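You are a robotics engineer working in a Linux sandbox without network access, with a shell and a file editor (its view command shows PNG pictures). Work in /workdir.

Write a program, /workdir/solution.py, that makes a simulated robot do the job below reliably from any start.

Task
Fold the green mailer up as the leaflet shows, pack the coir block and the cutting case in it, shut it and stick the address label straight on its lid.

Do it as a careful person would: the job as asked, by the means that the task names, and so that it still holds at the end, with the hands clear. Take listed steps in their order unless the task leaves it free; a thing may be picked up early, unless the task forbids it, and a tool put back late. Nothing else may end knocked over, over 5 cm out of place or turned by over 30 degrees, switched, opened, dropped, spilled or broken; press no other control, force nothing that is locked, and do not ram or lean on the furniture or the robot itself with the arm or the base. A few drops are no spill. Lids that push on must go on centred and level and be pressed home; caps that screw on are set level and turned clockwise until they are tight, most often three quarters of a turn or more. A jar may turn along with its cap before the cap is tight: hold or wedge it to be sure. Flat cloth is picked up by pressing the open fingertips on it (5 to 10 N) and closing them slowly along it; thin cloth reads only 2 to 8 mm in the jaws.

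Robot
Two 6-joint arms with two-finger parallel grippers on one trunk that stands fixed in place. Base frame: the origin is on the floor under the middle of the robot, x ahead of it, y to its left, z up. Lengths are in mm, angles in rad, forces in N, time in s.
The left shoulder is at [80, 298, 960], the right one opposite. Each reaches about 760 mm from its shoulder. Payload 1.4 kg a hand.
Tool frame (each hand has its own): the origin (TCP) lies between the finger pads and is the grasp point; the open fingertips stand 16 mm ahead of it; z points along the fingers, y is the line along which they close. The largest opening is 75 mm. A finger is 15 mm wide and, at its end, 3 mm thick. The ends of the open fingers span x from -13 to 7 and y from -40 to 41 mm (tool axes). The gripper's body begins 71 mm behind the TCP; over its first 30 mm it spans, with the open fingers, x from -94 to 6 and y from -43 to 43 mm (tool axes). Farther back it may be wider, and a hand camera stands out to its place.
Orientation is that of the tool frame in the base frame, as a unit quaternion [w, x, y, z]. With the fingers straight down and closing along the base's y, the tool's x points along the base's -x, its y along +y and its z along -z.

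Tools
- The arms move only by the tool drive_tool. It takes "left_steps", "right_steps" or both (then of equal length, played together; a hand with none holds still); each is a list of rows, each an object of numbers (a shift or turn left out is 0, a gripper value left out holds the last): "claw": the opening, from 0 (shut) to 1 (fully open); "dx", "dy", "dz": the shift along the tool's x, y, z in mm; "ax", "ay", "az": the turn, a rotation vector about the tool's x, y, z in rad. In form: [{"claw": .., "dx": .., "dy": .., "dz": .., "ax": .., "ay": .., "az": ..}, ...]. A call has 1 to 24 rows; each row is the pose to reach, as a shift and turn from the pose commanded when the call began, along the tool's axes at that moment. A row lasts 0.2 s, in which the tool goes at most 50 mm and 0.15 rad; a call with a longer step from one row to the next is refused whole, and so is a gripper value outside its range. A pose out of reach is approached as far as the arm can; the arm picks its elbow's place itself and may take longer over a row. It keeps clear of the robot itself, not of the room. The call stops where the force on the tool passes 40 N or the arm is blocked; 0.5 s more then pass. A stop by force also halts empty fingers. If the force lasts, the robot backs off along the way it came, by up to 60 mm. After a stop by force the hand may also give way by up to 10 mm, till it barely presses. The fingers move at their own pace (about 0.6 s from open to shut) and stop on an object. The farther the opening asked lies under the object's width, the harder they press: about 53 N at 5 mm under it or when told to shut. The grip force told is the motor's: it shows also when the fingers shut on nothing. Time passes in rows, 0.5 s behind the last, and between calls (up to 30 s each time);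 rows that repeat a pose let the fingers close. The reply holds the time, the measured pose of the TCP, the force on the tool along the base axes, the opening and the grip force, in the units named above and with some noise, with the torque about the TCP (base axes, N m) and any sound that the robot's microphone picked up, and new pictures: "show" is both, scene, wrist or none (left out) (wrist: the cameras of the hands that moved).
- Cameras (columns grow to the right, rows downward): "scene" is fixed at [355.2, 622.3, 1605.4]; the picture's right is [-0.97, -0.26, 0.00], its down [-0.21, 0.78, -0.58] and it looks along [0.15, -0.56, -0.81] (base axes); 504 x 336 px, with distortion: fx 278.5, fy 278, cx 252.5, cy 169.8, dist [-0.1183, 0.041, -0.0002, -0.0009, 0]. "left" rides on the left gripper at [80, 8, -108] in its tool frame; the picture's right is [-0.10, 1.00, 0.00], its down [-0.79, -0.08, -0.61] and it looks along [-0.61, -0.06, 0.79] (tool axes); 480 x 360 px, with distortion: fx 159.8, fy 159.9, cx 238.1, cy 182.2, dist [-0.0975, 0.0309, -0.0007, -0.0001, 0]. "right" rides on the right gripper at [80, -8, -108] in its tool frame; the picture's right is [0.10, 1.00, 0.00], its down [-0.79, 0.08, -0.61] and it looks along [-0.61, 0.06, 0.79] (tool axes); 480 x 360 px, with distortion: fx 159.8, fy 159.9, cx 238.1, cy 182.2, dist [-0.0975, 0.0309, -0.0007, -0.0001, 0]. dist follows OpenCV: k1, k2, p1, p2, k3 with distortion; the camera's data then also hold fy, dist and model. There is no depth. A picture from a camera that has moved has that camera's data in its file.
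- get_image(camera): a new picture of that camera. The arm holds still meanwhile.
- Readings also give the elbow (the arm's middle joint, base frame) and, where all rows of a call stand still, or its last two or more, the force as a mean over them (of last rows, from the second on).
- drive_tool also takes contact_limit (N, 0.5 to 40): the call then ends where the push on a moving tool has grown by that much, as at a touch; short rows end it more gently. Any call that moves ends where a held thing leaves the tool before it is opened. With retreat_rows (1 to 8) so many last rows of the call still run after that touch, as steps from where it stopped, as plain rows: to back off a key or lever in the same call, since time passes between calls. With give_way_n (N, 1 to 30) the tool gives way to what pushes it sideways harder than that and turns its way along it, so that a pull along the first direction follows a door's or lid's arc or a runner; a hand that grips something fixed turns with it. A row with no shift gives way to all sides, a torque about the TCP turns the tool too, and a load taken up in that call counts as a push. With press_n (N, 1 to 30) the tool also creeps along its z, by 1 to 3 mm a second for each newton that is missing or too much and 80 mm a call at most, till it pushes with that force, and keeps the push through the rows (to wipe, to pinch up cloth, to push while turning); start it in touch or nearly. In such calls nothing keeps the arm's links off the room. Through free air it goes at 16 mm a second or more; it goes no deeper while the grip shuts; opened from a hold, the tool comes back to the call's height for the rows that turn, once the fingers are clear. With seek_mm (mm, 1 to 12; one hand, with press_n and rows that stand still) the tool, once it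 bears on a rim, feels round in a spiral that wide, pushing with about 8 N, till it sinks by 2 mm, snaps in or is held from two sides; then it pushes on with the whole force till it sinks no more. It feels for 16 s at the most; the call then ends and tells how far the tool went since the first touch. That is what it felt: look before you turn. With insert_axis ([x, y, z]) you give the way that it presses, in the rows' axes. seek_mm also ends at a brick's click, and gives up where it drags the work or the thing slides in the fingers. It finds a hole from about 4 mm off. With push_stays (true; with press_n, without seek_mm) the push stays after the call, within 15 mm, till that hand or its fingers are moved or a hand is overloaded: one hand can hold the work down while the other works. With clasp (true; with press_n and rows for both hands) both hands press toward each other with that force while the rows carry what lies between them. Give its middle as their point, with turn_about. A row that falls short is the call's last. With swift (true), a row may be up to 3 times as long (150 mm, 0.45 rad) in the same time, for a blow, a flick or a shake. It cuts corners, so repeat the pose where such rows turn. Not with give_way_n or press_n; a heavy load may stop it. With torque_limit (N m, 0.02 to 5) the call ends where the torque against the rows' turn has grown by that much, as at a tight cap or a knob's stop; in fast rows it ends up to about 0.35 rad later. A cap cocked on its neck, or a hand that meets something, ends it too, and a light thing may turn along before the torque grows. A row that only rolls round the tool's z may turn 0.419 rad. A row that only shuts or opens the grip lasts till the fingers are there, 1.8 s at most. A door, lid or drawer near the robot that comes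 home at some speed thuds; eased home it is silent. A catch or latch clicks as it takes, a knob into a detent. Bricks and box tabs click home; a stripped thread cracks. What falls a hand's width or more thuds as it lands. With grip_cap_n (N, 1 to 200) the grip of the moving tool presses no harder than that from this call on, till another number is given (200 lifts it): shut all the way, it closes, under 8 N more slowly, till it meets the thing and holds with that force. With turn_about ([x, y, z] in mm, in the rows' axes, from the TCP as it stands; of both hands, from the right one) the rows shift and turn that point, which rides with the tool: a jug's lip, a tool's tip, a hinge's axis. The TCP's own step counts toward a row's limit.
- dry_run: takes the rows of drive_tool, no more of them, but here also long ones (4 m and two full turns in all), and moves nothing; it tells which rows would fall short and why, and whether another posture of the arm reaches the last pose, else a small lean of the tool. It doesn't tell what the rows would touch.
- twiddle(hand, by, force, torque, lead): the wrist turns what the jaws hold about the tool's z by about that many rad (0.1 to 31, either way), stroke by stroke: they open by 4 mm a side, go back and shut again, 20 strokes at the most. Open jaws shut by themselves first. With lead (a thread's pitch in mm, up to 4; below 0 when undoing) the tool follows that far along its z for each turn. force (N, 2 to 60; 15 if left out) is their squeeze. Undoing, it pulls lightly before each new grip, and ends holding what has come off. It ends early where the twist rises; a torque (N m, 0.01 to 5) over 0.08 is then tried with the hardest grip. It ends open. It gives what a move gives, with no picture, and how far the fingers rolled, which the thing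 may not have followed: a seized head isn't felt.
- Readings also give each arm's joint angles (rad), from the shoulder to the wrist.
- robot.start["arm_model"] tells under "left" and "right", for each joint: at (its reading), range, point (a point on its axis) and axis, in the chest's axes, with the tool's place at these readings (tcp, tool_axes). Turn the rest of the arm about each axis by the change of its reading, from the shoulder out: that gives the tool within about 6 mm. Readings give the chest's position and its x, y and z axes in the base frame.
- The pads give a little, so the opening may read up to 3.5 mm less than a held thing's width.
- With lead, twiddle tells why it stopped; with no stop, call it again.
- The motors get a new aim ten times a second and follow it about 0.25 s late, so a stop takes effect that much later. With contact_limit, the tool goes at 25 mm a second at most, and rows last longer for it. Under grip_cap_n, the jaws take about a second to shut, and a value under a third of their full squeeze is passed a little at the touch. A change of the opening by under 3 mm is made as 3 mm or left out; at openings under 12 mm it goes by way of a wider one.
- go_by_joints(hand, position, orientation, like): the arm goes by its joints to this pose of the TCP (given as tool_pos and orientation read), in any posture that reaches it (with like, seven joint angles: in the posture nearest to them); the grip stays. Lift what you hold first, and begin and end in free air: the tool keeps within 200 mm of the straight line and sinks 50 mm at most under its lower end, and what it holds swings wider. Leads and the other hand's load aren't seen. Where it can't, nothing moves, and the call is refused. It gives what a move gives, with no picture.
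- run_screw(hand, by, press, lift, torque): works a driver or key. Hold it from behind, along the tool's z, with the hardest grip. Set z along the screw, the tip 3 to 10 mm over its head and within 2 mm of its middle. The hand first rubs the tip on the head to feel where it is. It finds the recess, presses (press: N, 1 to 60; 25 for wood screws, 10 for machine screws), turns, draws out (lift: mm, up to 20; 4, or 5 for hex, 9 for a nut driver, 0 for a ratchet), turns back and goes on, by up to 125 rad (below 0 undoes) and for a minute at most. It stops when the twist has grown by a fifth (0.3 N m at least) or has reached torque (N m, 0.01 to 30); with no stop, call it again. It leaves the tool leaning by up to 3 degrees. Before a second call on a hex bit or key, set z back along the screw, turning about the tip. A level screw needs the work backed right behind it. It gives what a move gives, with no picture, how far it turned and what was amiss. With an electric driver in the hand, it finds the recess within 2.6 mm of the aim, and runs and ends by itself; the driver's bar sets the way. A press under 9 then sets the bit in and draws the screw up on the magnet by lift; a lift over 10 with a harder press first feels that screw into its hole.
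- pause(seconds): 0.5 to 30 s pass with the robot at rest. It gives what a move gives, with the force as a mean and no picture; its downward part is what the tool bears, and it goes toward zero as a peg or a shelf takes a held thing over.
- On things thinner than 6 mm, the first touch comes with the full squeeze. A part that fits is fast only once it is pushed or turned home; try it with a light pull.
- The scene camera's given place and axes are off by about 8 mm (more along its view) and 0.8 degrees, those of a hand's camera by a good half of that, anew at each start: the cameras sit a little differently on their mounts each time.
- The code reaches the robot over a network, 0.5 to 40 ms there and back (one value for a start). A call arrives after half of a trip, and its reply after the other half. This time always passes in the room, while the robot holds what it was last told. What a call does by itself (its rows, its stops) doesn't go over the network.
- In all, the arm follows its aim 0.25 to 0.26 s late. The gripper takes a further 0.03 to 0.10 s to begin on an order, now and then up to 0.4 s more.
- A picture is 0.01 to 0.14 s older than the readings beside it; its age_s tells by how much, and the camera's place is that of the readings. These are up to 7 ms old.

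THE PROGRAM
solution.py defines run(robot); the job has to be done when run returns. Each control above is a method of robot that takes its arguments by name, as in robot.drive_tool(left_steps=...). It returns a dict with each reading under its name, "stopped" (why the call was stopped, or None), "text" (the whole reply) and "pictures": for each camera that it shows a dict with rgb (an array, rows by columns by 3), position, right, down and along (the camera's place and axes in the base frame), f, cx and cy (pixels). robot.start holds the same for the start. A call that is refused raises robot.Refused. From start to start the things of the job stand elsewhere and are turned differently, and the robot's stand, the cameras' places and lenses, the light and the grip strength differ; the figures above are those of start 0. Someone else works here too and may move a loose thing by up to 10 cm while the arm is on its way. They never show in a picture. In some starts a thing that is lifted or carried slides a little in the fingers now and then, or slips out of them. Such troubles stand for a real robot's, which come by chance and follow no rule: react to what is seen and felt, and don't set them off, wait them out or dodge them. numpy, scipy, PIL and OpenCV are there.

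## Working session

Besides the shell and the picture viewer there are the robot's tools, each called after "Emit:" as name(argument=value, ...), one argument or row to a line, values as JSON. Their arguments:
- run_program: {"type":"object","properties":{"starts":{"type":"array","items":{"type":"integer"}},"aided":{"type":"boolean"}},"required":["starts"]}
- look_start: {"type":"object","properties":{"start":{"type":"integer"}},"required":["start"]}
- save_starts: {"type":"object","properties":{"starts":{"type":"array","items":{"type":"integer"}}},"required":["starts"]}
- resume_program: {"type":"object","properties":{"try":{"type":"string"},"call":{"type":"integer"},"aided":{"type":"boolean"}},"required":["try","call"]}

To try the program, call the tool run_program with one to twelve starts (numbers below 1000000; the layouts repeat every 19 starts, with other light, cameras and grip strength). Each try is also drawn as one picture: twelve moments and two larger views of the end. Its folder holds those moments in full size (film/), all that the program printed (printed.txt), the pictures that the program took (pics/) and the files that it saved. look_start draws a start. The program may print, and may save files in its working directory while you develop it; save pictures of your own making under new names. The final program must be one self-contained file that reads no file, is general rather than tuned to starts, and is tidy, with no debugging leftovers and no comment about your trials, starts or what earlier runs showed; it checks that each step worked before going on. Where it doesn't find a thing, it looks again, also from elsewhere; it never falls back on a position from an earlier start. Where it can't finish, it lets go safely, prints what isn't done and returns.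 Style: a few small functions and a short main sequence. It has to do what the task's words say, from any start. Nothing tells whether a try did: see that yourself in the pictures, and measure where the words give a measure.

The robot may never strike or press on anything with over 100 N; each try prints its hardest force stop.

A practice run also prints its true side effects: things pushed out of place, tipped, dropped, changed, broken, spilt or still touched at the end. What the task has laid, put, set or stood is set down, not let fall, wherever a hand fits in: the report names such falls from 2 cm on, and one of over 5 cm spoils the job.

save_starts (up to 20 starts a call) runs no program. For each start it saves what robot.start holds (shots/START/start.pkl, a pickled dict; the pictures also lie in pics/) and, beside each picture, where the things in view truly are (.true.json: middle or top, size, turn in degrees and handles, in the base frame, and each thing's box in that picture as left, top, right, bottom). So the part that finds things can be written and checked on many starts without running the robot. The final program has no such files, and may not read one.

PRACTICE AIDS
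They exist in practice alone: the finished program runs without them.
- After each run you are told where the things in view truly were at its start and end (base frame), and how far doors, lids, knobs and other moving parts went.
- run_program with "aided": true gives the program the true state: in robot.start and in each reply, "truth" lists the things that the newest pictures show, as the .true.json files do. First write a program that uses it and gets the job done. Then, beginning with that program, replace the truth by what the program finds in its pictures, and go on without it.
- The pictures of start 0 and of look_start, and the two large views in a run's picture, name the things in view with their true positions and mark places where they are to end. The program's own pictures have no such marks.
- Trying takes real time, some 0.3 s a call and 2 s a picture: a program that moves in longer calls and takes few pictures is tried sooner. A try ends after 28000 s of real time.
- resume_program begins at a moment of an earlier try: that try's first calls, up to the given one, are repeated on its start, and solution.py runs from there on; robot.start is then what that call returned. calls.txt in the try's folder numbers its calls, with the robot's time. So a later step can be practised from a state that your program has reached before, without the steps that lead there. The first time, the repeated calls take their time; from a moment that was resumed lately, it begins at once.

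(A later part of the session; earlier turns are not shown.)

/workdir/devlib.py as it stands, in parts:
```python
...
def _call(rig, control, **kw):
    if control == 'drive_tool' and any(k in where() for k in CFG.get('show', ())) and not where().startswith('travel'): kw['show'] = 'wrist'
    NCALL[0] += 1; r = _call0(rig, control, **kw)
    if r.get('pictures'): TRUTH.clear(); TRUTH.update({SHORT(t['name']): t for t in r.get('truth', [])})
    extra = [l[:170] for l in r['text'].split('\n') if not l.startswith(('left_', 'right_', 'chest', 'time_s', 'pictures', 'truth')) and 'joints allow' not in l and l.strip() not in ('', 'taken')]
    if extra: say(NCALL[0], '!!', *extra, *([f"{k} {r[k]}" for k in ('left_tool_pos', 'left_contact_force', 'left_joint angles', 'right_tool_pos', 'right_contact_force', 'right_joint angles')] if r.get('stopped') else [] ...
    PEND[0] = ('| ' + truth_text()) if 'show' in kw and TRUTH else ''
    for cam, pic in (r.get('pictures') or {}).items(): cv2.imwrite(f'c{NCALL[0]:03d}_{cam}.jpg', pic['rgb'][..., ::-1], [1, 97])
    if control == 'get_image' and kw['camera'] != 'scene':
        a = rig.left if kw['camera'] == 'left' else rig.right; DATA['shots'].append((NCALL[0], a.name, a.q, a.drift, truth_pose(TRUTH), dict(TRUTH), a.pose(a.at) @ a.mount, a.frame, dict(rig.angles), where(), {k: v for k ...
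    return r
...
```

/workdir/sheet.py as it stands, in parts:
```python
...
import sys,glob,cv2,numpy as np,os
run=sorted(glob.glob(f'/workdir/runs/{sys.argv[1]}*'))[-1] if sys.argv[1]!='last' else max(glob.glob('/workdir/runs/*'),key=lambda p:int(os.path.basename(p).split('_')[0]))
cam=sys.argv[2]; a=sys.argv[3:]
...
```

```bash
cd /workdir && for s in 9 14 1; do echo "=== $s"; ./ll 091_start$s | grep -E 'LOOK|THING|!!|=====|TROUBLE|GAVE' | sed -n '/fold_wings/,$p' | cut -c1-260 | head -40; done
```

```text
=== 9
===== fold_wings call 277 824s
279 LOOK take_wall l 0.80/124 [428 169 3] -101.4 tilt [0.8 1.1] err [3.3 7.7] -0.4 front:90/89 back:90/89 lid:-5/-3
285 LOOK take_lid r 0.81/172 [453 9 1] -0.5 tilt [0.6 -0.3] err [3.8 4.4] -1.0 front:90/90 back:90/89 lid:-4/-3 Linner:90/95
293 LOOK fold_wing l 0.76/118 [452 5 -1] -0.0 tilt [0. -0.1] err [0.5 0.9] -0.0 front:90/? back:90/90 lid:-3/0 Ltop:90/85
303 LOOK fold_wing r 0.86/140 [452 5 1] 1.7 tilt [0.2 0.2] err [3.1 1.3] 0.5 front:90/? back:90/90 Ltop:90/85 Lwing:172/172
310 LOOK fold_wings r 0.91/115 [451 0 2] 0.5 tilt [-0.2 -0.5] err [3.8 2.3] -0.7 front:90/? back:90/90 Ltop:90/85 Lwing:172/172 Rwing:60/92
TROUBLE the right wing did not stay in fold_wings:1637
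319 LOOK review l 0.92/123 [461 5 -3] 0.8 tilt [0.4 -0. ] err [4.5 1.1] 0.2 front:90/90 back:90/90 lid:-4/-2 Ltop:90/85 Lwing:174/104 Rwing:85/?
320 LOOK review l 0.92/122 [461 6 -2] 0.7 tilt [0.4 -0.2] err [4.3 1.5] 0.2 front:90/90 back:90/90 lid:-4/-2 Ltop:90/85 Lwing:175/104 Rwing:87/?
321 LOOK review l 0.93/124 [461 5 -3] 0.8 tilt [0.3 -0. ] err [4.6 1.1] 0.2 front:90/90 back:90/90 lid:-4/-2 Ltop:90/85 Lwing:176/104 Rwing:84/?
324 LOOK fold_wing l 0.92/170 [458 8 0] -0.5 tilt [0.6 0.1] err [1.5 4.4] -1.1 front:90/90 back:90/90 Ltop:90/85 Lwing:176/104 Rwing:84/?
TROUBLE the lid is not in the left hand fold_wings:1628 take_left_wing:1615 pinch:1054
336 LOOK review l 0.81/117 [467 -18 1] 1.0 tilt [-0.2 0.1] err [1.9 2.3] -0.2 front:90/90 back:90/90 Ltop:90/85 Lwing:177/104 Rwing:93/?
337 LOOK review l 0.81/118 [467 -18 0] 0.9 tilt [-0.3 0. ] err [2.6 1.6] -0.2 front:90/90 back:90/90 Ltop:90/85 Lwing:179/104 Rwing:93/?
338 LOOK review l 0.83/121 [468 -19 -2] 0.9 tilt [0.1 0.2] err [3.4 1.2] -0.2 front:90/90 back:90/90 Ltop:90/85 Lwing:180/104 Rwing:83/?
341 LOOK fold_wing l 0.87/162 [468 -15 -1] -0.1 tilt [0.4 -0.1] err [3.5 4.8] -1.2 front:90/90 back:90/90 Ltop:90/85 Lwing:180/104 Rwing:83/?
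TROUBLE the lid is not in the left hand fold_wings:1628 take_left_wing:1615 pinch:1054
353 LOOK review l 0.83/124 [473 -42 0] 0.6 tilt [-0.4 0.3] err [1.2 1.6] -0.5 front:90/90 back:90/90 Ltop:90/85 Lwing:179/104 Rwing:91/?
354 LOOK review l 0.81/120 [473 -43 0] 0.7 tilt [-0.5 0.1] err [1.9 1.1] -0.5 front:90/90 back:90/90 Ltop:90/85 Lwing:179/104 Rwing:92/?
355 LOOK review l 0.83/122 [474 -43 -3] 0.7 tilt [0. 0.2] err [2.8 0.8] -0.4 front:90/90 back:90/90 Ltop:90/85 Lwing:179/104 Rwing:84/?
358 LOOK fold_wing l 0.87/161 [475 -40 0] -0.2 tilt [0.4 -0.4] err [3.9 3.8] -1.3 front:90/90 back:90/90 Ltop:90/85 Lwing:179/104 Rwing:84/?
TROUBLE the lid is not in the left hand fold_wings:1628 take_left_wing:1615 pinch:1054
370 LOOK review l 0.87/129 [483 -70 2] 0.1 tilt [-0.2 0. ] err [4.1 1.7] 0.1 front:90/90 back:90/90 Ltop:90/85 Lwing:180/104 Rwing:90/?
371 LOOK review l 0.84/125 [481 -68 -1] 0.1 tilt [-0.2 -0. ] err [2.1 3. ] 0.1 front:90/90 back:90/90 Ltop:90/85 Lwing:61/104 Rwing:92/?
372 LOOK review l 0.92/135 [480 -68 0] -0.0 tilt [-0.2 0. ] err [1.8 3.4] -0.0 front:90/90 back:90/90 Ltop:90/85 Lwing:62/104 Rwing:92/?
375 LOOK fold_wing l 0.89/178 [481 -70 0] -0.4 tilt [0.1 -0.2] err [2.7 1.8] -0.4 front:90/90 back:90/90 Ltop:90/85 Lwing:48/104 Rwing:92/?
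TROUBLE the lid is not in the left hand fold_wings:1628 take_left_wing:1615 pinch:1054
GAVE UP
=== 14
===== fold_wings call 309 879s
311 LOOK take_wall l 0.91/129 [426 168 1] -101.5 tilt [-0.3 1. ] err [1.1 4.3] -1.1 front:90/89 back:90/89 lid:-3/-3
317 LOOK take_lid r 0.91/120 [459 10 3] 1.7 tilt [-0.2 0.1] err [2.1 0.4] 0.0 front:90/90 back:90/89 lid:-3/-3
325 LOOK fold_wing l 0.86/139 [457 10 -2] 2.1 tilt [-0.2 0. ] err [-0.5 -0.3] -0.2 front:90/? back:90/90 lid:-4/-0
335 LOOK fold_wing r 0.87/144 [459 10 3] 3.7 tilt [0.3 0.2] err [2.2 0.4] -0.3 front:90/? back:90/90 Lwing:172/172
342 LOOK fold_wings r 0.83/113 [458 3 4] 3.7 tilt [-0.7 -0. ] err [2.7 -0.5] -0.3 front:90/? back:90/90 Lwing:172/172 Rwing:59/93
TROUBLE the right wing did not stay in fold_wings:1637
351 LOOK review l 0.92/121 [465 11 -3] 3.9 tilt [0.4 0.4] err [1.6 -0.3] -1.3 front:90/90 back:90/90 lid:-3/-2 Lwing:171/104 Rwing:87/?
352 LOOK review l 0.92/121 [465 11 -3] 3.8 tilt [0.3 0.2] err [1.5 -0. ] -1.4 front:90/90 back:90/90 Lwing:60/104 Rwing:89/?
353 LOOK review l 0.92/121 [466 11 -4] 3.9 tilt [0.4 0.4] err [1.9 -0.4] -1.3 front:90/90 back:90/90 lid:-3/-2 Lwing:60/104 Rwing:85/?
356 LOOK fold_wing l 0.78/150 [463 11 -1] 4.2 tilt [-0.1 0.4] err [-0.3 -0.1] -0.9 front:90/90 back:90/90 Lwing:46/104 Rwing:85/?
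TROUBLE the lid is not in the left hand fold_wings:1628 take_left_wing:1615 pinch:1054
370 LOOK review l 0.83/121 [479 -11 -1] -7.5 tilt [0.6 0.1] err [0.4 -0.6] -0.6 front:90/90 back:90/90 lid:-3/-2 Lwing:46/104 Rwing:90/?
371 LOOK review l 0.87/123 [479 -10 -2] -7.9 tilt [0.4 0. ] err [1. -0.3] -1.0 front:90/90 back:90/90 Lwing:95/104 Rwing:91/?
372 LOOK review l 0.88/123 [479 -10 -2] -7.9 tilt [0.4 0.1] err [1. -0.2] -1.0 front:90/90 back:90/90 Lwing:95/104 Rwing:91/?
376 LOOK fold_wing l 0.78/99 [479 -8 0] -8.2 tilt [0.2 0.6] err [1.1 1.7] -1.3 front:90/90 back:90/90 Lwing:94/104 Rwing:91/?
TROUBLE the lid is not in the left hand fold_wings:1628 take_left_wing:1615 pinch:1054
389 LOOK review l 0.87/132 [483 -35 -1] -7.4 tilt [0.1 0.1] err [-0.5 0.2] -1.1 front:90/90 back:90/90 Lwing:95/104 Rwing:93/?
390 LOOK review l 0.87/132 [483 -35 -2] -7.5 tilt [-0. 0.] err [-0.3 -0.1] -1.2 front:90/90 back:90/90 Lwing:96/104 Rwing:93/?
391 LOOK review l 0.88/133 [483 -35 -2] -7.6 tilt [0. 0.] err [-0.2 -0.1] -1.2 front:90/90 back:90/90 Lwing:98/104 Rwing:93/?
395 LOOK fold_wing l 0.93/178 [484 -36 0] -7.2 tilt [-0.4 -0.1] err [0.6 -0.4] -0.9 front:90/90 back:90/90 Lwing:101/104 Rwing:93/?
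TROUBLE the lid is not in the left hand fold_wings:1628 take_left_wing:1615 pinch:1054
408 LOOK review l 0.87/132 [488 -60 0] -5.1 tilt [-0. 0.1] err [-0.7 0.2] -1.1 front:90/90 back:90/90 Lwing:102/104 Rwing:93/?
409 LOOK review l 0.87/132 [488 -61 -1] -5.3 tilt [-0.2 0.1] err [-0.6 -0.2] -1.2 front:90/90 back:90/90 Lwing:104/104 Rwing:93/?
410 LOOK review l 0.86/131 [488 -60 -1] -5.1 tilt [-0.1 0.2] err [-0.7 -0. ] -1.1 front:90/90 back:90/90 Lwing:106/104 Rwing:93/?
414 LOOK fold_wing l 0.87/161 [488 -60 -1] -5.2 tilt [0. 0.4] err [-0.3 0.9] -1.2 front:90/90 back:90/90 Lwing:100/104 Rwing:93/?
TROUBLE the lid is not in the left hand fold_wings:1628 take_left_wing:1615 pinch:1054
GAVE UP
=== 1
===== fold_wings call 293 850s
295 LOOK take_wall l 0.92/138 [439 168 1] -101.5 tilt [-0.1 0.9] err [2. 2.4] 0.0 front:90/89 back:90/89 lid:-3/-2
301 LOOK take_lid r 0.97/106 [454 8 0] 1.5 tilt [-0. 0.3] err [0. -2.8] 0.4 front:90/90 back:90/89 lid:-3/-2
309 LOOK fold_wing l 0.94/149 [454 9 0] 1.8 tilt [-0.8 0.1] err [0.3 -2. ] 0.7 front:90/? back:90/90
319 LOOK fold_wing r 0.90/144 [455 4 0] 4.4 tilt [-0.3 0.5] err [1.1 -4.3] 0.9 front:90/? back:90/90 Lwing:172/172
326 LOOK fold_wings r 0.95/105 [452 2 0] 3.5 tilt [-0. 0.2] err [0.3 -2. ] 0.1 front:90/? back:90/90 Lwing:172/172 Rwing:89/92
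===== shut_lid call 327 1014s
332 LOOK tuck_flap r 0.76/66 [474 -8 -3] -3.2 tilt [0.1 -0.4] err [2.5 2.5] 0.3 front:90/90 back:90/91 lid:44/43 Lwing:172/172 Rwing:89/92
340 LOOK tuck_flap r 0.80/66 [468 -17 1] 2.3 tilt [0.4 -0.2] err [-2.7 -2.8] 0.6 front:90/90 back:90/91 lid:69/66 flap:103/105 Lwing:172/172 Rwing:89/92
349 LOOK shut_lid r 0.82/81 [469 -19 0] 1.8 tilt [0.4 -0.2] err [-0.2 -3.6] 0.7 front:90/89 back:90/91 lid:81/91 flap:100/88 Lwing:100/103 Rwing:89/92
===== stick_label call 349 1099s
351 THING label [436. -254.] -3 0.71 err [-2.4 -7. ] 0.0
353 THING label [439. -251.] -2 0.74 err [0.6 -4.4] 0.8
366 LOOK lay_label l 0.87/90 [470 -16 5] 1.5 tilt [-0.2 -0.4] err [1.5 -1.5] 0.4 front:90/89 back:90/91 lid:91/91 flap:88/88 Lwing:100/103 Rwing:89/?
366 THING label on green [0. 5.] 0 0.75
368 LOOK lay_label l 0.70/90 [471 -16 5] 1.4 tilt [-0.3 -0.4] err [1.9 -1.5] 0.3 front:90/89 back:90/91 lid:91/91 flap:88/88 Lwing:100/103 Rwing:89/?
368 THING label on green [-1. 4.] 0 0.77
370 LOOK lay_label l 0.75/86 [470 -17 5] 1.1 tilt [-0.4 -0.4] err [1.7 -1.8] -0.0 front:90/89 back:90/91 lid:91/91 flap:88/88 Lwing:100/103 Rwing:89/92
370 THING label on green [1. 6.] 0 0.93
389 LOOK stick_label l 0.74/100 [470 -17 5] 1.3 tilt [-0.2 -0.3] err [1.1 -1.1] 0.2 front:90/? back:90/91 lid:91/92 flap:88/? Lwing:100/103 Rwing:89/92
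389 THING label on green [3. 2.] 1 0.99
```

```bash
cd /workdir && sed -i 's|\[ -n "\$1" \] && d=\$(ls -d /workdir/runs/\$1\* \| tail -1);|[ -n "$1" ] \&\& d=$(ls -d /workdir/runs/$1* \| tail -1); [ -n "$1" ] \&\& [ -d /workdir/runs/$1 ] \&\& d=/workdir/runs/$1;|' ll && sed -i "s|^run=sorted(glob.glob(f'/workdir/runs/{sys.argv\[1\]}\*'))\[-1\]|run=(glob.glob(f'/workdir/runs/{sys.argv[1]}') or sorted(glob.glob(f'/workdir/runs/{sys.argv[1]}*')))[-1]|" sheet.py && cat ll | cut -c1-250 | head -3; ./ll 091_start1 | grep -E 'LOOK|THING|!!|=====|TROUBLE|GAVE' | sed -n '/pack_block/,$p' | cut -c1-260 | head -48; cat tmp/inbox.py | head -30
```

```text
#!/bin/bash
d=$(ls -d /workdir/runs/* | sort -V | tail -1); [ -n "$1" ] && d=$(ls -d /workdir/runs/$1* | tail -1); [ -n "$1" ] && [ -d /workdir/runs/$1 ] && d=/workdir/runs/$1; cat $d/log.txt | sed -E 's/  */ /g; s/\[ /[/g' | grep -v '^ *[~^]*$\|^ File' | sed -E
===== pack_block call 299 907s
300 !! stops so far: 1, the hardest at 40 N
301 !! stops so far: 1, the hardest at 40 N
302 LOOK look_inside l 0.89/109 [420 165 2] -100.7 tilt [-0.3 -0.1] err [-2.1 2.1] 0.8 front:90/89 back:90/? lid:-3/-3
302 THING packed coir block [364. 204.] -34 0.01 err [-9.8 -300.6] -34.5
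303 !! stops so far: 1, the hardest at 40 N
304 THING coir block [369. 510.] -89 0.81 err [-4.6 5. ] 0.5
305 !! stops so far: 1, the hardest at 40 N
306 !! stops so far: 1, the hardest at 40 N
307 !! stops so far: 1, the hardest at 40 N
308 !! stops so far: 1, the hardest at 40 N
309 !! stops so far: 1, the hardest at 40 N
310 !! stops so far: 1, the hardest at 40 N
311 !! stops so far: 1, the hardest at 40 N
312 !! stops so far: 1, the hardest at 40 N
313 !! stops so far: 1, the hardest at 40 N
314 !! stops so far: 1, the hardest at 40 N
315 !! stops so far: 1, the hardest at 40 N
316 !! stops so far: 1, the hardest at 40 N
317 !! stops so far: 1, the hardest at 40 N
318 !! stops so far: 1, the hardest at 40 N
319 LOOK look_inside l 0.83/106 [419 163 1] -100.9 tilt [-0.5 0.1] err [-3. 1.5] 0.6 front:90/89 back:90/? lid:-3/-4
319 THING packed coir block [411. 165.] -11 0.88 err [-0.8 1.7] 1.1
===== pack_case call 319 940s
320 !! stops so far: 1, the hardest at 40 N
321 LOOK look_inside l 0.88/110 [419 163 1] -101.0 tilt [-0.4 -0.1] err [-3. 1.5] 0.5 front:90/89 back:90/? lid:-4/-4
321 THING packed cutting case [394. 204.] -99 0.16 err [-83.5 -297. ] -10.3
322 !! stops so far: 1, the hardest at 40 N
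323 THING cutting case [474. 505.] 92 0.74 err [-4. 4.4] 1.4
324 !! stops so far: 1, the hardest at 40 N
325 !! stops so far: 1, the hardest at 40 N
326 !! stops so far: 1, the hardest at 40 N
327 !! stops so far: 1, the hardest at 40 N
328 !! stops so far: 1, the hardest at 40 N
329 !! stops so far: 1, the hardest at 40 N
330 !! stops so far: 1, the hardest at 40 N
331 !! stops so far: 1, the hardest at 40 N
332 !! stops so far: 1, the hardest at 40 N
333 !! stops so far: 1, the hardest at 40 N
334 !! stops so far: 1, the hardest at 40 N
335 !! stops so far: 1, the hardest at 40 N
336 !! stops so far: 1, the hardest at 40 N
337 !! stops so far: 1, the hardest at 40 N
338 LOOK look_inside l 0.87/110 [419 160 2] -102.3 tilt [-0.6 -0.1] err [-3.8 1.4] 0.5 front:90/89 back:90/? lid:-4/-4
338 THING packed cutting case [412. 162.] -13 0.65 err [-0.4 1.7] 0.3
===== fold_wings call 338 979s
339 !! stops so far: 1, the hardest at 40 N
340 LOOK take_wall l 0.88/133 [424 161 4] -102.4 tilt [0.2 1.2] err [1.3 3. ] 0.4 front:90/89 back:90/89 lid:-4/-4
import pickle,numpy as np,sys,glob
for r in sys.argv[1:]:
  D=pickle.load(open(glob.glob(f'/workdir/runs/{r}*/data.pkl')[0],'rb'))
  for s in D['shots']:
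    T=s[5]
    if s[4] is None: continue
    p,R=s[4][1],s[4][2]; yaw=np.degrees(np.arctan2(R[1,0],R[0,0]))
    o=[(k,((np.array(T[k]['centre'])-p)@R).round(1).tolist(),round((T[k]['yaw']-yaw)%180-90)) for k in T if k in('coir block','cutting case') and np.linalg.norm(T[k]['centre']-p)<90]
    if o: print(r,s[0],p[:2].round(),round(yaw),o)
```

```bash
cd /workdir && for s in 0 9 10 11 12 13 14 16 18 1; do echo "== $s: $(./ll 091_start$s | grep -E 'LOOK (fold_wings|tuck_flap|shut_lid)' | sed -E 's/.*LOOK ([a-z_]*) r ([0-9.\/]*).*(err [^a-zA-Z]*)/\1 \2 /; s/(front|back):[0-9]*\/[0-9?]*//g; s/[LR](top|inner|outer):[0-9]*\/[0-9?]*//g; s/Lwing:172.172//' | tr -s ' ' | tr '\n' '|' | cut -c1-330)"; done
```

```text
== 0: fold_wings 0.90/108 flap:-5/-0 Rwing:87/94|tuck_flap 0.87/71 lid:45/43 flap:-4/-0 Rwing:87/94|tuck_flap 0.76/68 lid:69/65 flap:103/105 Rwing:87/94|shut_lid 0.76/103 lid:86/91 flap:90/88 Lwing:100/103 Rwing:87/94|
== 9: fold_wings 0.91/115 Rwing:60/92|
== 10: fold_wings 0.79/88 Rwing:88/91|tuck_flap 0.81/72 lid:45/44 Rwing:88/91|tuck_flap 0.78/69 lid:69/66 flap:103/105 Rwing:88/91|shut_lid 0.83/92 lid:85/91 flap:100/88 Lwing:100/103 Rwing:88/91|
== 11: fold_wings 0.96/110 Rwing:88/92|tuck_flap 0.82/81 lid:43/43 Rwing:88/92|tuck_flap 0.72/106 lid:74/65 flap:101/105 Rwing:88/92|shut_lid 0.86/89 lid:85/91 flap:90/88 Lwing:100/103 Rwing:88/92|
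== 12: fold_wings 0.85/121 flap:-4/0 Rwing:88/93|tuck_flap 0.80/70 lid:45/42 flap:-4/0 Rwing:88/92|tuck_flap 0.79/53 lid:69/66 flap:103/105 Rwing:88/92|shut_lid 0.77/99 lid:81/91 flap:100/88 Lwing:100/103 Rwing:88/92|
== 13: fold_wings 0.95/100 Rwing:88/94|tuck_flap 0.77/64 lid:44/42 Rwing:88/93|tuck_flap 0.85/77 lid:69/66 flap:103/105 Rwing:88/93|shut_lid 0.88/80 lid:83/91 flap:100/88 Lwing:100/103 Rwing:88/93|
== 14: fold_wings 0.83/113 Rwing:59/93|
== 16: fold_wings 0.96/103 Rwing:89/94|tuck_flap 0.82/66 lid:45/44 Rwing:89/94|tuck_flap 0.87/76 lid:71/67 flap:102/104 Rwing:89/93|shut_lid 0.79/69 lid:83/91 flap:100/88 Lwing:100/103 Rwing:89/93|
== 18: fold_wings 0.95/105 Rwing:89/92|tuck_flap 0.76/66 lid:44/43 Rwing:89/92|tuck_flap 0.80/66 lid:69/66 flap:103/105 Rwing:89/92|shut_lid 0.82/81 lid:81/91 flap:100/88 Lwing:100/103 Rwing:89/92|
== 1: fold_wings 0.81/91 flap:-5/0 Rwing:89/93|tuck_flap 0.79/72 lid:45/43 flap:-5/0 Rwing:89/93|tuck_flap 0.81/95 lid:70/66 flap:102/105 Rwing:89/93|shut_lid 0.93/108 lid:45/44 flap:69/72 Lwing:100/103 Rwing:89/93|tuck_flap 0.81/82 lid:46/45 flap:68/66 Rwing:95/93|
```

```bash
cd /workdir && sed -i "s/and 'joints allow' not in l and/and 'joints allow' not in l and 'stops so far' not in l and/" devlib.py && ./ll 091_start1 | grep -v 'stops so far: ., the hardest at .. N$' | sed -n '/===== fold_wings/,/TROUBLE/p' | cut -c1-220; ./ll 091_start1 | grep -m3 '!!' | cut -c1-300; sed -i 's|glob.glob(f./workdir/runs/{r}\*/data.pkl.)\[0\]|sorted(glob.glob(f"/workdir/runs/{r}*/data.pkl"),key=len)[0]|' tmp/inbox.py; python3 tmp/inbox.py 091_start1 | head -12
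```

```text
===== fold_wings call 338 979s
340 LOOK take_wall l 0.88/133 [424 161 4] -102.4 tilt [0.2 1.2] err [1.3 3. ] 0.4 front:90/89 back:90/89 lid:-4/-4
341 take_wall l [-5 92 30] d [1 0 -1] 
342 pinch l [-5 92 30] d [1 0 -1] w 8.8 
 spot fold_wings<run [455. 25.] 2 edge 285
344 carry l [38 33 31] d [-2 -1 -1] w 8.8 
346 LOOK take_lid r 0.78/86 [457 24 1] 2.3 tilt [-0.3 0.2] err [1.4 -2.5] 1.7 front:90/90 back:90/89 lid:-4/-4
347 take_lid r [55 -60 108] d [-1 2 0] 
348 pinch r [55 -60 108] d [-4 2 0] w 2.0 
349 take_lid r [52 -60 108] d [0 3 1] w 2.0 
350 let_go l [-52 92 95] d [0 -1 0] 
351 fold_wing r [52 -60 108] d [-1 1 -1] w 2.0 
354 LOOK fold_wing l 0.86/142 [456 25 2] 2.3 tilt [-0.1 -0.2] err [-0.2 -0.8] 1.2 front:90/? back:90/90 flap:-5/1 Rtop:90/85
355 fold_wing l [75 115 108] d [0 0 -3] 
356 fold_wing l [47 116 108] d [-11 -7 -3] 
357 fold_wing l [44 65 108] d [-6 1 -4] 
358 fold_wing l [52 52 108] d [-4 1 -4] w 7.0 
360 pinch l [52 52 108] d [-4 0 -4] w 6.8 
361 let_go r [52 -127 160] d [-1 -2 -4] 
362 fold_wing l [52 52 108] d [-2 0 -6] w 6.5 
364 LOOK fold_wing r 0.75/121 [454 30 -2] 3.5 tilt [0.5 -0.3] err [-2.3 5.9] -0.5 front:90/? back:90/90 lid:-3/-1 flap:-5/1 Lwing:172/172
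365 fold_wing r [75 -115 108] d [-1 1 0] 
366 fold_wing r [47 -116 108] d [-22 10 -6] 
367 fold_wing r [45 -65 108] d [-4 1 -1] 
368 fold_wing r [45 -52 108] d [2 -4 -3] w 15.5 
370 let_go r [45 -107 151] d [1 -2 1] 
 options 0.81/91 0.81/89
371 LOOK fold_wings r 0.81/91 [453 19 1] 4.0 tilt [-0.1 0.3] err [0.7 0.4] 1.1 front:90/? back:90/90 flap:-5/0 Lwing:172/172 Rtop:90/85 Rwing:89/93
===== shut_lid call 372 1159s
373 tuck_flap l [49 52 108] d [-4 -3 -3] w 6.5 
 spot tuck_flap<shut_lid [485. 5.] -2 edge 285
374 carry l [82 27 108] d [-4 0 -4] w 6.5 
375 tuck_flap l [17 52 93] d [-2 -1 -4] w 6.5 
377 LOOK tuck_flap r 0.79/72 [484 6 -2] 0.8 tilt [-0. -0.5] err [2.2 2.9] 0.8 front:90/90 back:90/91 lid:45/43 flap:-5/0 Lwing:172/172 Rwing:89/93
378 tuck_flap r [-46 0 166] d [1 3 0] 
379 bend_flap l [17 52 93] d [-4 -2 -5] w 6.5 
379 bend_flap r [-62 0 128] d [-1 0 -3] 
380 bend_flap l [20 52 96] d [-9 -4 -4] w 6.5 
380 bend_flap r [-29 0 100] d [2 -6 1] 
381 bend_flap l [11 52 85] d [-12 -5 -3] w 6.5 
381 bend_flap r [-37 0 78] d [6 -6 0] 
382 bend_flap l [7 52 77] d [-16 -8 -3] w 6.5 
382 bend_flap r [-42 0 70] d [5 -9 -3] 
383 tuck_flap l [7 52 77] d [-9 -6 -3] w 6.5 
383 tuck_flap r [-59 0 78] d [-3 0 -1] 
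384 tuck_flap r [-3 0 107] d [0 -2 0] 
 options 0.81/95 0.58/61
385 LOOK tuck_flap r 0.81/95 [478 0 1] 6.8 tilt [0.8 -0.3] err [-1.2 2.3] 1.6 front:90/90 back:90/91 lid:70/66 flap:102/105 Lwing:172/172 Rwing:89/93
386 shut_lid r [-9 0 95] d [-2 -1 -4] 
387 shut_lid l [9 52 81] d [-8 -4 -2] w 6.5 
388 shut_lid l [-20 146 100] d [-1 0 -1] 
389 shut_lid r [-18 0 65] d [0 2 16] 
391 lift_off r [-18 0 145] d [-1 -1 -2] 
 options 0.66/78 0.70/83 0.93/108
394 LOOK shut_lid r 0.93/108 [476 1 -3] 5.7 tilt [0.4 0.1] err [0.1 3.9] 1.1 front:90/89 back:90/90 lid:45/44 flap:69/72 Lwing:100/103 Rtop:90/85 Rwing:89/93
TROUBLE the lid did not stay shut shut_lid:1706
64 !! stopped in row 1 (left hand): the force on the tool changed by as much as was asked; the commanded pose now lies on the row's line, as far along as the tool got left_tool_pos [598.8, 487.5, 776.8] left_contact_force [-4.8, -
235 !! heard: click
274 !! stopped in row 3 (left hand): the held thing left the tool; the commanded pose is now the measured one left_tool_pos [461.6, 164.7, 772.6] left_contact_force [-1.3, 0.2, -0.8] left_joint angles [0.363, 0.527, 0.0, 2.255, -0
091_start1 319 [422. 161.] -102 [('coir block', [0.4, -10.0, 11.0], 0)]
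091_start1 321 [422. 161.] -102 [('coir block', [0.4, -10.0, 11.0], 0)]
091_start1 323 [422. 161.] -102 [('coir block', [0.4, -10.0, 11.0], 0)]
091_start1 338 [423. 158.] -103 [('coir block', [0.6, -10.8, 11.0], 0), ('cutting case', [0.6, -10.8, 28.0], 0)]
091_start1 340 [423. 158.] -103 [('coir block', [0.4, -10.8, 11.0], 0), ('cutting case', [0.4, -10.8, 28.0], 0)]
091_start1 346 [455.  27.] 1 [('coir block', [-10.3, -4.7, 12.0], -8), ('cutting case', [-16.2, 5.3, 29.0], -11)]
091_start1 354 [456.  26.] 1 [('coir block', [-10.0, -4.7, 11.0], -7), ('cutting case', [-14.8, 5.4, 28.0], -10)]
091_start1 364 [456.  24.] 4 [('coir block', [-10.8, -4.2, 11.0], -7), ('cutting case', [-16.1, 5.2, 28.0], -10)]
091_start1 371 [452.  18.] 3 [('coir block', [-12.0, -4.7, 11.0], -8), ('cutting case', [-15.6, 4.5, 28.0], -10)]
091_start1 377 [482.   3.] 0 [('coir block', [-12.2, -5.1, 11.0], -8), ('cutting case', [-16.2, 4.9, 28.0], -10)]
091_start1 385 [479.  -2.] 5 [('coir block', [-13.6, -4.7, 11.0], -7), ('cutting case', [-15.9, 3.5, 28.0], -9)]
091_start1 394 [476.  -3.] 5 [('coir block', [-10.5, -4.3, 11.0], -6), ('cutting case', [-15.7, 5.2, 28.0], -8)]
```

```bash
cd /workdir && ./ll 091_start13 | grep -v 'stops so far: ., the hardest at .. N$' | sed -n '/===== shut_lid/,/=====/p' | cut -c1-220; python3 tmp/inbox.py 091_start0 091_start10 091_start12 091_start13 091_start16 091_start18 | awk '{a[$1]=$0} /cutting/ {c[$1]++; if (c[$1]==1 || c[$1]==5 || c[$1]==6) print}' | cut -c1-200
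```

```text
===== shut_lid call 326 1090s
327 tuck_flap l [49 52 108] d [-3 0 -2] w 6.2 
 spot tuck_flap<shut_lid [485. -25.] -6 edge 335
328 carry l [85 8 108] d [-2 1 -2] w 6.2 
329 tuck_flap l [17 52 93] d [-3 1 -3] w 6.2 
331 LOOK tuck_flap r 0.77/64 [484 -26 0] -3.1 tilt [-0.1 -0. ] err [-0.6 -2.2] 0.3 front:90/90 back:90/91 lid:44/42 Ltop:90/85 Lwing:172/172 Rwing:88/93
332 tuck_flap r [-46 0 166] d [1 2 0] 
333 bend_flap l [17 52 93] d [-4 -1 -5] w 6.5 
333 bend_flap r [-62 0 128] d [0 0 -3] 
334 bend_flap l [20 52 96] d [-8 -3 -3] w 6.2 
334 bend_flap r [-29 0 100] d [4 -5 1] 
335 bend_flap l [11 52 85] d [-11 -5 -3] w 6.2 
335 bend_flap r [-37 0 78] d [6 -4 2] 
336 bend_flap l [7 52 77] d [-16 -7 -2] w 6.2 
336 bend_flap r [-42 0 70] d [6 -5 -2] 
337 tuck_flap l [7 52 77] d [-11 -4 -2] w 6.2 
337 tuck_flap r [-59 0 78] d [0 0 0] 
338 tuck_flap r [-3 0 107] d [-1 -3 -1] 
 options 0.85/77 0.52/46
339 LOOK tuck_flap r 0.85/77 [479 -32 1] 2.7 tilt [1. -0.2] err [-1.8 -4. ] 1.0 front:90/90 back:90/91 lid:69/66 flap:103/105 Ltop:90/85 Lwing:172/172 Rwing:88/93
340 shut_lid r [-9 0 95] d [0 0 -2] 
341 shut_lid l [9 52 81] d [-9 -2 -1] w 6.2 
342 shut_lid l [-20 146 100] d [-1 2 0] 
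343 shut_lid r [-18 0 65] d [0 1 -5] 
345 lift_off r [-18 0 145] d [-1 -2 -1] 
 options 0.84/77 0.88/80 0.45/43
348 LOOK shut_lid r 0.88/80 [478 -36 3] 2.2 tilt [0.8 -0.5] err [-2.6 -7.5] 1.0 front:90/89 back:90/91 lid:83/91 flap:100/88 Ltop:90/85 Lwing:100/103 Rwing:88/93
===== stick_label call 348 1170s
091_start0 308 [426. 164.] -106 [('coir block', [1.3, -8.0, 11.0], 0), ('cutting case', [1.9, -9.9, 28.0], -2)]
091_start0 334 [451.   7.] 3 [('coir block', [-1.1, -6.6, 11.0], -1), ('cutting case', [-4.1, -6.4, 28.0], -6)]
091_start0 341 [448.   1.] 2 [('coir block', [-2.0, -6.0, 11.0], -1), ('cutting case', [-5.1, -6.9, 28.0], -7)]
091_start10 296 [426. 168.] -101 [('coir block', [-0.1, -6.9, 11.0], 1), ('cutting case', [1.3, -8.7, 28.0], 0)]
091_start10 322 [454.  11.] 3 [('coir block', [-7.6, -2.7, 11.0], -3), ('cutting case', [-15.2, 4.8, 28.0], -11)]
091_start10 329 [454.   8.] 3 [('coir block', [-7.9, -2.7, 11.0], -3), ('cutting case', [-15.5, 4.8, 28.0], -10)]
091_start12 330 [414. 160.] -97 [('coir block', [-0.1, -7.1, 11.0], -1), ('cutting case', [1.2, -9.0, 28.0], 0)]
091_start12 356 [450.   3.] 4 [('cutting case', [2.7, -8.6, 28.0], 0)]
091_start12 363 [448.  -1.] 4 [('cutting case', [2.0, -8.8, 28.0], 0)]
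091_start13 292 [426. 169.] -104 [('coir block', [0.9, -6.9, 11.0], 1), ('cutting case', [0.7, -10.0, 28.0], -1)]
091_start13 318 [455.  12.] 4 [('coir block', [-6.4, -3.9, 11.0], -3), ('cutting case', [-15.0, 1.7, 28.0], -11)]
091_start13 325 [452.  10.] 3 [('coir block', [-5.7, -4.8, 11.0], -3), ('cutting case', [-14.4, 0.7, 28.0], -10)]
091_start16 291 [425. 167.] -106 [('coir block', [-2.2, -13.3, 11.0], 0), ('cutting case', [0.9, -13.4, 28.0], 1)]
091_start16 317 [453.   8.] 3 [('coir block', [-8.7, -10.7, 11.0], -5), ('cutting case', [-13.5, -5.4, 28.0], -10)]
091_start16 324 [450.   2.] 2 [('coir block', [-9.8, -10.4, 11.0], -5), ('cutting case', [-13.6, -6.2, 28.0], -10)]
091_start18 293 [437. 165.] -102 [('coir block', [0.8, -6.9, 11.0], 1), ('cutting case', [1.2, -8.9, 28.0], 0)]
091_start18 319 [454.   8.] 3 [('coir block', [-3.1, -5.3, 11.0], -1), ('cutting case', [-8.9, -1.9, 28.0], -7)]
091_start18 326 [452.   4.] 3 [('coir block', [-4.1, -4.9, 11.0], -2), ('cutting case', [-9.9, -2.5, 28.0], -8)]
```

```bash
cd /workdir && for s in 0 1 9 10 11 12 13 14 16 18; do echo "== $s $(python3 tmp/inbox.py 091_start$s | grep cutting | sed -n '2p;3p' | sed -E "s/.*'cutting case', //" | tr '\n' ' ') $(./ll 091_start$s | sed -n '/===== fold_wings/,/take_lid/p' | grep -E 'LOOK take_wall|carry|pinch' | sed -E 's/front.*//; s/^[0-9]* //' | tr '\n' '|' | cut -c1-200)"; done; grep -h -A3 -E 'call|drive' runs/091_start13/calls.txt | sed -n '1,3p' | cut -c1-200; ls runs/091_start13 | grep -v '^c[0-9]'
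```

```text
== 0 [2.0, -9.8, 28.0], -2)] [-4.3, -6.5, 29.0], -7)]  LOOK take_wall l 0.90/122 [426 166 2] -106.0 tilt [-0.1 1.1] err [-0.2 2.2] -0.3 |pinch l [-5 92 30] d [1 -2 -3] w 8.6 |carry l [56 39 31] d [0 -2 -2] w 8.6 |
== 1 [0.4, -10.8, 28.0], 0)] [-16.2, 5.3, 29.0], -11)]  LOOK take_wall l 0.88/133 [424 161 4] -102.4 tilt [0.2 1.2] err [1.3 3. ] 0.4 |pinch l [-5 92 30] d [1 0 -1] w 8.8 |carry l [38 33 31] d [-2 -1 -1] w 8.8 |
== 9 [-0.5, -10.3, 28.0], 0)] [-5.8, -8.3, 29.0], -5)]  LOOK take_wall l 0.80/124 [428 169 3] -101.4 tilt [0.8 1.1] err [3.3 7.7] -0.4 |pinch l [-5 92 30] d [2 -2 -3] w 8.8 |carry l [62 33 32] d [3 -4 -2] w 8.8 |
== 10 [1.2, -8.7, 28.0], 0)] [-15.4, 3.7, 28.0], -11)]  LOOK take_wall l 0.90/127 [426 170 1] -101.8 tilt [-0.2 1.1] err [0.6 2.1] -0.8 |pinch l [-5 92 30] d [1 -1 -1] w 8.6 |carry l [61 34 31] d [-2 -1 0] w 8.8 |
== 11 [0.1, -9.2, 28.0], 0)] [-9.8, -3.9, 29.0], -7)]  LOOK take_wall l 0.82/120 [415 171 3] -100.8 tilt [0.1 0.9] err [0.9 4.7] 0.2 |pinch l [-5 92 30] d [2 -1 -2] w 8.6 |carry l [62 45 31] d [0 0 -1] w 8.6 |
== 12 [1.0, -9.0, 28.0], 0)] [1.0, -9.4, 29.0], 0)]  LOOK take_wall l 0.87/109 [417 167 1] -98.1 tilt [-0.5 0.1] err [2.7 7.6] -0.6 |pinch l [-5 92 30] d [1 -2 -5] w 8.6 |carry l [60 39 30] d [-1 -3 -3] w 8.6 |
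== 13 [0.4, -10.0, 28.0], -1)] [-14.7, 0.9, 29.0], -11)]  LOOK take_wall l 0.91/127 [427 168 3] -104.7 tilt [-0.3 1. ] err [0.8 -1.1] -0.8 |pinch l [-5 92 30] d [1 -1 0] w 8.7 |carry l [58 37 31] d [-2 -1 0] w 8.7 |
== 14 [2.4, -9.7, 28.0], 0)] [-9.3, -2.3, 29.0], -8)]  LOOK take_wall l 0.91/129 [426 168 1] -101.5 tilt [-0.3 1. ] err [1.1 4.3] -1.1 |pinch l [-5 92 30] d [0 -2 -1] w 8.6 |carry l [60 34 31] d [-1 0 1] w 8.6 |
== 16 [1.0, -13.5, 28.0], 1)] [-13.3, -5.2, 29.0], -10)]  LOOK take_wall l 0.93/137 [427 170 2] -106.5 tilt [0. 0.9] err [1.3 3. ] -0.3 |pinch l [-5 92 30] d [1 -1 -2] w 8.7 |carry l [59 39 31] d [0 -1 0] w 8.8 |
== 18 [1.1, -9.0, 28.0], 0)] [-9.5, -2.9, 29.0], -8)]  LOOK take_wall l 0.92/138 [439 168 1] -101.5 tilt [-0.1 0.9] err [2. 2.4] 0.0 |pinch l [-5 92 30] d [1 -1 -2] w 8.7 |carry l [62 21 31] d [-1 -2 -1] w 8.7 |
4 7.4 s drive_tool
5 12.4 s drive_tool
6 16.4 s drive_tool
calibrate.pkl
calls.txt
clear_table.pkl
crease_walls.pkl
data.pkl
film
film.png
find_feeder.pkl
fold_back.pkl
fold_front.pkl
fold_left_ears.pkl
fold_left_side.pkl
fold_right_ears.pkl
fold_right_side.pkl
fold_wings.pkl
lean_lid_back.pkl
log.txt
pack_block.pkl
pack_case.pkl
pics
printed.txt
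shut_lid.pkl
solution.py
stick_label.pkl
turn_for_packing.pkl
```

```bash
cd /workdir && ./ll 091_start15 | grep -v 'stops so far: ., the hardest at .. N$' | sed -n '/===== fold_right_ears/,$p' | cut -c1-330 | head -70
```

```text
===== fold_right_ears call 152 444s
 spot fold_right_ears<run [425. 140.] 24 edge 234
153 carry l [147 38 181] d [1 -5 5] w 2.2 
154 fold_right_ears l [55 50 181] d [4 -1 2] w 2.2 
156 LOOK fold_right_ears r 0.93/191 [430 139 -3] 23.6 tilt [-0.4 -0.9] err [1.8 -0.7] 0.1 front:86/? back:85/87 lid:6/4 Lfear:-13/? Rfear:-16/-12
157 set_back l [67 50 181] d [6 0 2] w 2.2 
159 LOOK fold_ear r 0.91/75 [430 140 -1] 23.8 tilt [-0.1 -0. ] err [1.5 0.5] 0.3 front:86/? back:79/81 lid:7/4 Lfear:-13/? Rfear:-16/-12
160 fold_ear r [75 -127 11] d [1 0 0] 
161 fold_ear r [33 -60 19] d [2 1 0] 
163 fold_ear r [24 -138 91] d [-1 -1 -5] 
165 LOOK fold_ear r 0.95/141 [425 141 0] 23.1 tilt [-0. 0.4] err [-1.6 1.6] -0.4 front:88/? back:79/80 lid:6/4 Lfear:-13/? Rfear:-12/-12
166 fold_ear r [-74 -127 15] d [1 1 -1] 
167 fold_ear r [-29 -62 16] d [-3 0 -2] 
169 fold_ear r [-21 -138 86] d [-1 -1 -4] 
172 seat_front r [-56 -55 42] d [4 1 1] 
173 seat_front r [-76 -55 104] d [-1 1 -2] 
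175 LOOK fold_ears r 0.92/209 [428 141 -2] 23.2 tilt [-0.1 -0.4] err [0.7 0.9] -0.3 front:87/? back:79/80 lid:5/4 Lfear:-13/?
===== fold_right_side call 175 547s
176 set_back l [48 50 181] d [5 -1 2] w 2.2 
178 LOOK roll_side r 0.92/207 [427 139 -2] 23.9 tilt [-0.1 -0.5] err [1.5 1. ] -0.4 front:87/? back:87/86 lid:4/5 Lfear:-13/?
179 raise_side l [48 76 213] d [-3 3 -3] w 2.2 
180 raise_side r [-5 -200 10] d [-3 2 -4] 
181 raise_side l [48 50 181] d [24 2 15] w 2.4 
182 LOOK raise_side r 0.84/168 [406 141 4] 25.2 tilt [2.9 -0. ] err [-0.6 0.1] -0.9 front:87/? back:69/66 lid:10/12 flap:10/16 Lfear:-13/? Rbear:91/91
183 set_back l [48 50 181] d [18 1 12] w 2.2 
184 raise_side r [-5 -109 107] d [-2 11 3] 
185 raise_side r [5 -93 83] d [-11 12 -14] 
186 raise_side r [26 -88 55] d [-21 -3 -23] 
187 LOOK roll_side r 0.81/121 [408 133 1] 25.2 tilt [0.1 -0.3] err [0.1 3. ] -0.3 front:86/86 back:76/76 lid:11/11 flap:9/9 Lfear:-13/? Rbear:91/91 Router:91/-0 Rtop:74/0 Rinner:35/-0
188 roll_side r [26 -88 31] d [-13 -2 -15] 
189 lock_side r [26 -90 22] d [-4 -2 -4] 
190 lock_side r [26 -92 30] d [5 -2 4] w 2.2 
191 lock_side r [26 -92 30] d [4 -2 4] w 2.9 
192 lock_side r [26 -92 11] d [7 -2 16] w 2.9 
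193 lock_side r [26 -92 11] d [8 -3 10] w 2.9 
194 lock_side r [26 -92 11] d [3 -1 -3] w 2.9 
195 lock_side r [26 -92 11] d [1 -3 -8] w 2.9 
196 lock_side r [26 -92 11] d [4 -3 -4] 
197 lock_side r [20 -92 25] d [-3 1 -8] 
198 lock_side r [26 -90 22] d [1 3 0] 
199 lock_side r [26 -92 34] d [8 -2 6] w 2.2 
200 lock_side r [26 -92 34] d [7 -3 5] w 2.9 
201 lock_side r [26 -92 11] d [12 -2 20] w 2.9 
202 lock_side r [26 -92 11] d [13 -2 13] w 2.9 
203 lock_side r [26 -92 11] d [8 -3 -1] w 2.9 
204 !! stops so far: 1 stopped in row 2 (right hand): the arm was blocked; the commanded pose is now the measured one left_tool_pos [446.7, 212.1, 929.6] left_contact_force [-0.7, -0.5, -0.4] left_joint angles [-0.028, 0.183, 0.0,
205 !! stops so far: 2 stopped in row 3 (right hand): the arm was blocked; the commanded pose is now the measured one left_tool_pos [446.1, 210.4, 930.1] left_contact_force [-0.4, -0.2, 0.0] left_joint angles [-0.024, 0.182, 0.0, 
TROUBLE stopped in row 3 (right hand): the arm was blocked; the commanded pose is now the measured one fold_right_side:1455 fold_side:1432 lock_side:1391 go:671 move:668 play:650
206 !! stops so far: 2
206 withdraw l [65 47 197] d [-1 1 -2] 
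207 !! stops so far: 2
207 withdraw r [38 -97 9] d [-3 0 -3] 
208 !! stops so far: 2
208 withdraw l [60 105 236] d [-2 2 -1] 
209 !! stops so far: 2
209 withdraw r [-13 -96 57] d [-6 -1 -7] 
210 !! stops so far: 2
211 !! stops so far: 2
212 !! stops so far: 2
213 !! stops so far: 2
214 !! stops so far: 2
215 !! stops so far: 2
 searched 0.2 32 -> 0.31 61
 searched 0.31 51 -> 0.38 71
217 !! stops so far: 2
 searched 0.04 8 -> 0.24 51
 searched 0.31 59 -> 0.2 46
TROUBLE the mailer was not seen review:1914
219 !! stops so far: 2
219 withdraw l [-110 150 190] d [-1 -3 1] 
```

```bash
cd /workdir && ./sheet.py 091_start15 right 3 1.0 178 187 && ./ll 091_start13 | grep -v 'stops so far: ., the hardest at .. N$' | sed -n '/===== fold_right_side/,/lock_side/p' | cut -c1-200; for s in 0 1 9 10 11 12 14 16 17 18; do echo "== $s $(./ll 091_start$s | sed -n '/===== fold_right_side/,/lock_side/p' | grep -E 'raise_side [lr] ' | head -4 | sed -E 's/front.*back:/b/; s/ lid.*//; s/^[0-9]* //; s/raise_side//; s/\[[^]]*\] d//; s/ w [0-9.]*//' | tr '\n' '|' | cut -c1-200)"; done
```

```text
/workdir/runs/091_start15 3
===== fold_right_side call 180 573s
181 set_back l [48 50 181] d [0 2 -2] w 1.9 
183 LOOK roll_side r 0.93/211 [399 149 -2] 19.9 tilt [-0.2 -0.1] err [1. -3.] 0.0 front:88/? back:91/90 Lfear:-13/?
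184 raise_side l [48 76 213] d [0 3 -4] w 1.9 
185 raise_side r [-5 -200 10] d [1 1 1] 
186 raise_side l [48 50 181] d [1 5 -3] w 1.9 
187 LOOK raise_side r 0.90/172 [396 152 -1] 20.7 tilt [-0.1 -0.1] err [-1.2 -2.6] 0.3 front:87/? back:89/90 Lfear:-13/? Rbear:91/92 Router:8/10 Rtop:4/6 Rinner:4/5
188 set_back l [48 50 181] d [2 5 -2] w 1.9 
189 raise_side r [-5 -109 107] d [-2 8 3] 
190 raise_side r [5 -93 83] d [-9 9 -10] 
191 raise_side r [26 -88 55] d [-8 7 -10] 
192 LOOK roll_side r 0.92/131 [401 150 1] 20.3 tilt [-0. -0.1] err [4. -5.] -0.1 front:89/86 back:91/90 Lfear:-13/? Rbear:91/91 Router:92/90 Rtop:75/99 Rinner:35/18
193 roll_side r [26 -88 31] d [-5 7 -5] 
194 lock_side r [26 -90 22] d [-2 8 2] 
== 0  l  [0 4 -3] | r  [-3 2 -3] | l  [4 4 0] |LOOK  r 0.90/178 [382 176 0] 28.1 tilt [0.1 -0.1] err [-1.8 -0.5] 0.0 b88/88|
== 1  l  [-1 2 -5] | r  [-2 2 -1] | l  [1 3 2] |LOOK  r 0.89/190 [335 217 2] 32.6 tilt [0.6 -0.1] err [-3.6 -0.6] 0.7 b87/87|
== 9  l  [0 2 -3] | r  [-1 2 -2] | l  [0 3 -2] |LOOK  r 0.93/196 [417 138 1] 23.7 tilt [0.4 -0.3] err [2.3 2.5] -0.6 b86/86|
== 10  l  [-2 4 -5] | r  [-2 3 -2] | l  [1 4 -2] |LOOK  r 0.93/160 [413 136 1] 24.4 tilt [0.5 -0.1] err [-0.9 -2.4] -0.4 b86/86|
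== 11  l  [2 4 -2] | r  [-2 3 -2] | l  [4 2 0] |LOOK  r 0.93/199 [366 176 3] 32.4 tilt [0.9 -0. ] err [-1.7 -0.2] 0.5 b85/84|
== 12  l  [1 4 -1] | r  [-2 2 -2] | l  [4 3 0] |LOOK  r 0.85/175 [414 135 3] 24.3 tilt [0.7 -0.1] err [1.2 4.7] 0.0 b87/87 flap:3/3 Lfear:-12/? Router:9/9 Rtop:4/5 Rinner:4/5|
== 14  l  [-2 2 -2] | r  [-1 2 -3] | l  [8 3 4] |LOOK  r 0.91/171 [383 121 4] 24.7 tilt [1. 0.1] err [1.1 -0.4] -0.8 b79/78|
== 16  l  [-1 1 -1] | r  [-2 4 -3] | l  [3 3 -1] |LOOK  r 0.88/182 [401 131 1] 23.9 tilt [0.3 0.1] err [0.6 -0.2] -0.3 b86/86|
== 17  l  [-1 3 -4] | r  [-2 3 -3] | l  [2 4 -3] |LOOK  r 0.95/173 [408 135 3] 24.4 tilt [0.4 0. ] err [-1.4 -3.3] 0.2 b85/86|
== 18  l  [-1 2 -3] | r  [-1 0 -2] | l  [1 3 -1] |LOOK  r 0.94/185 [358 179 -1] 28.4 tilt [0.2 0.2] err [-1.5 -1.8] 0.3 b87/87|
```

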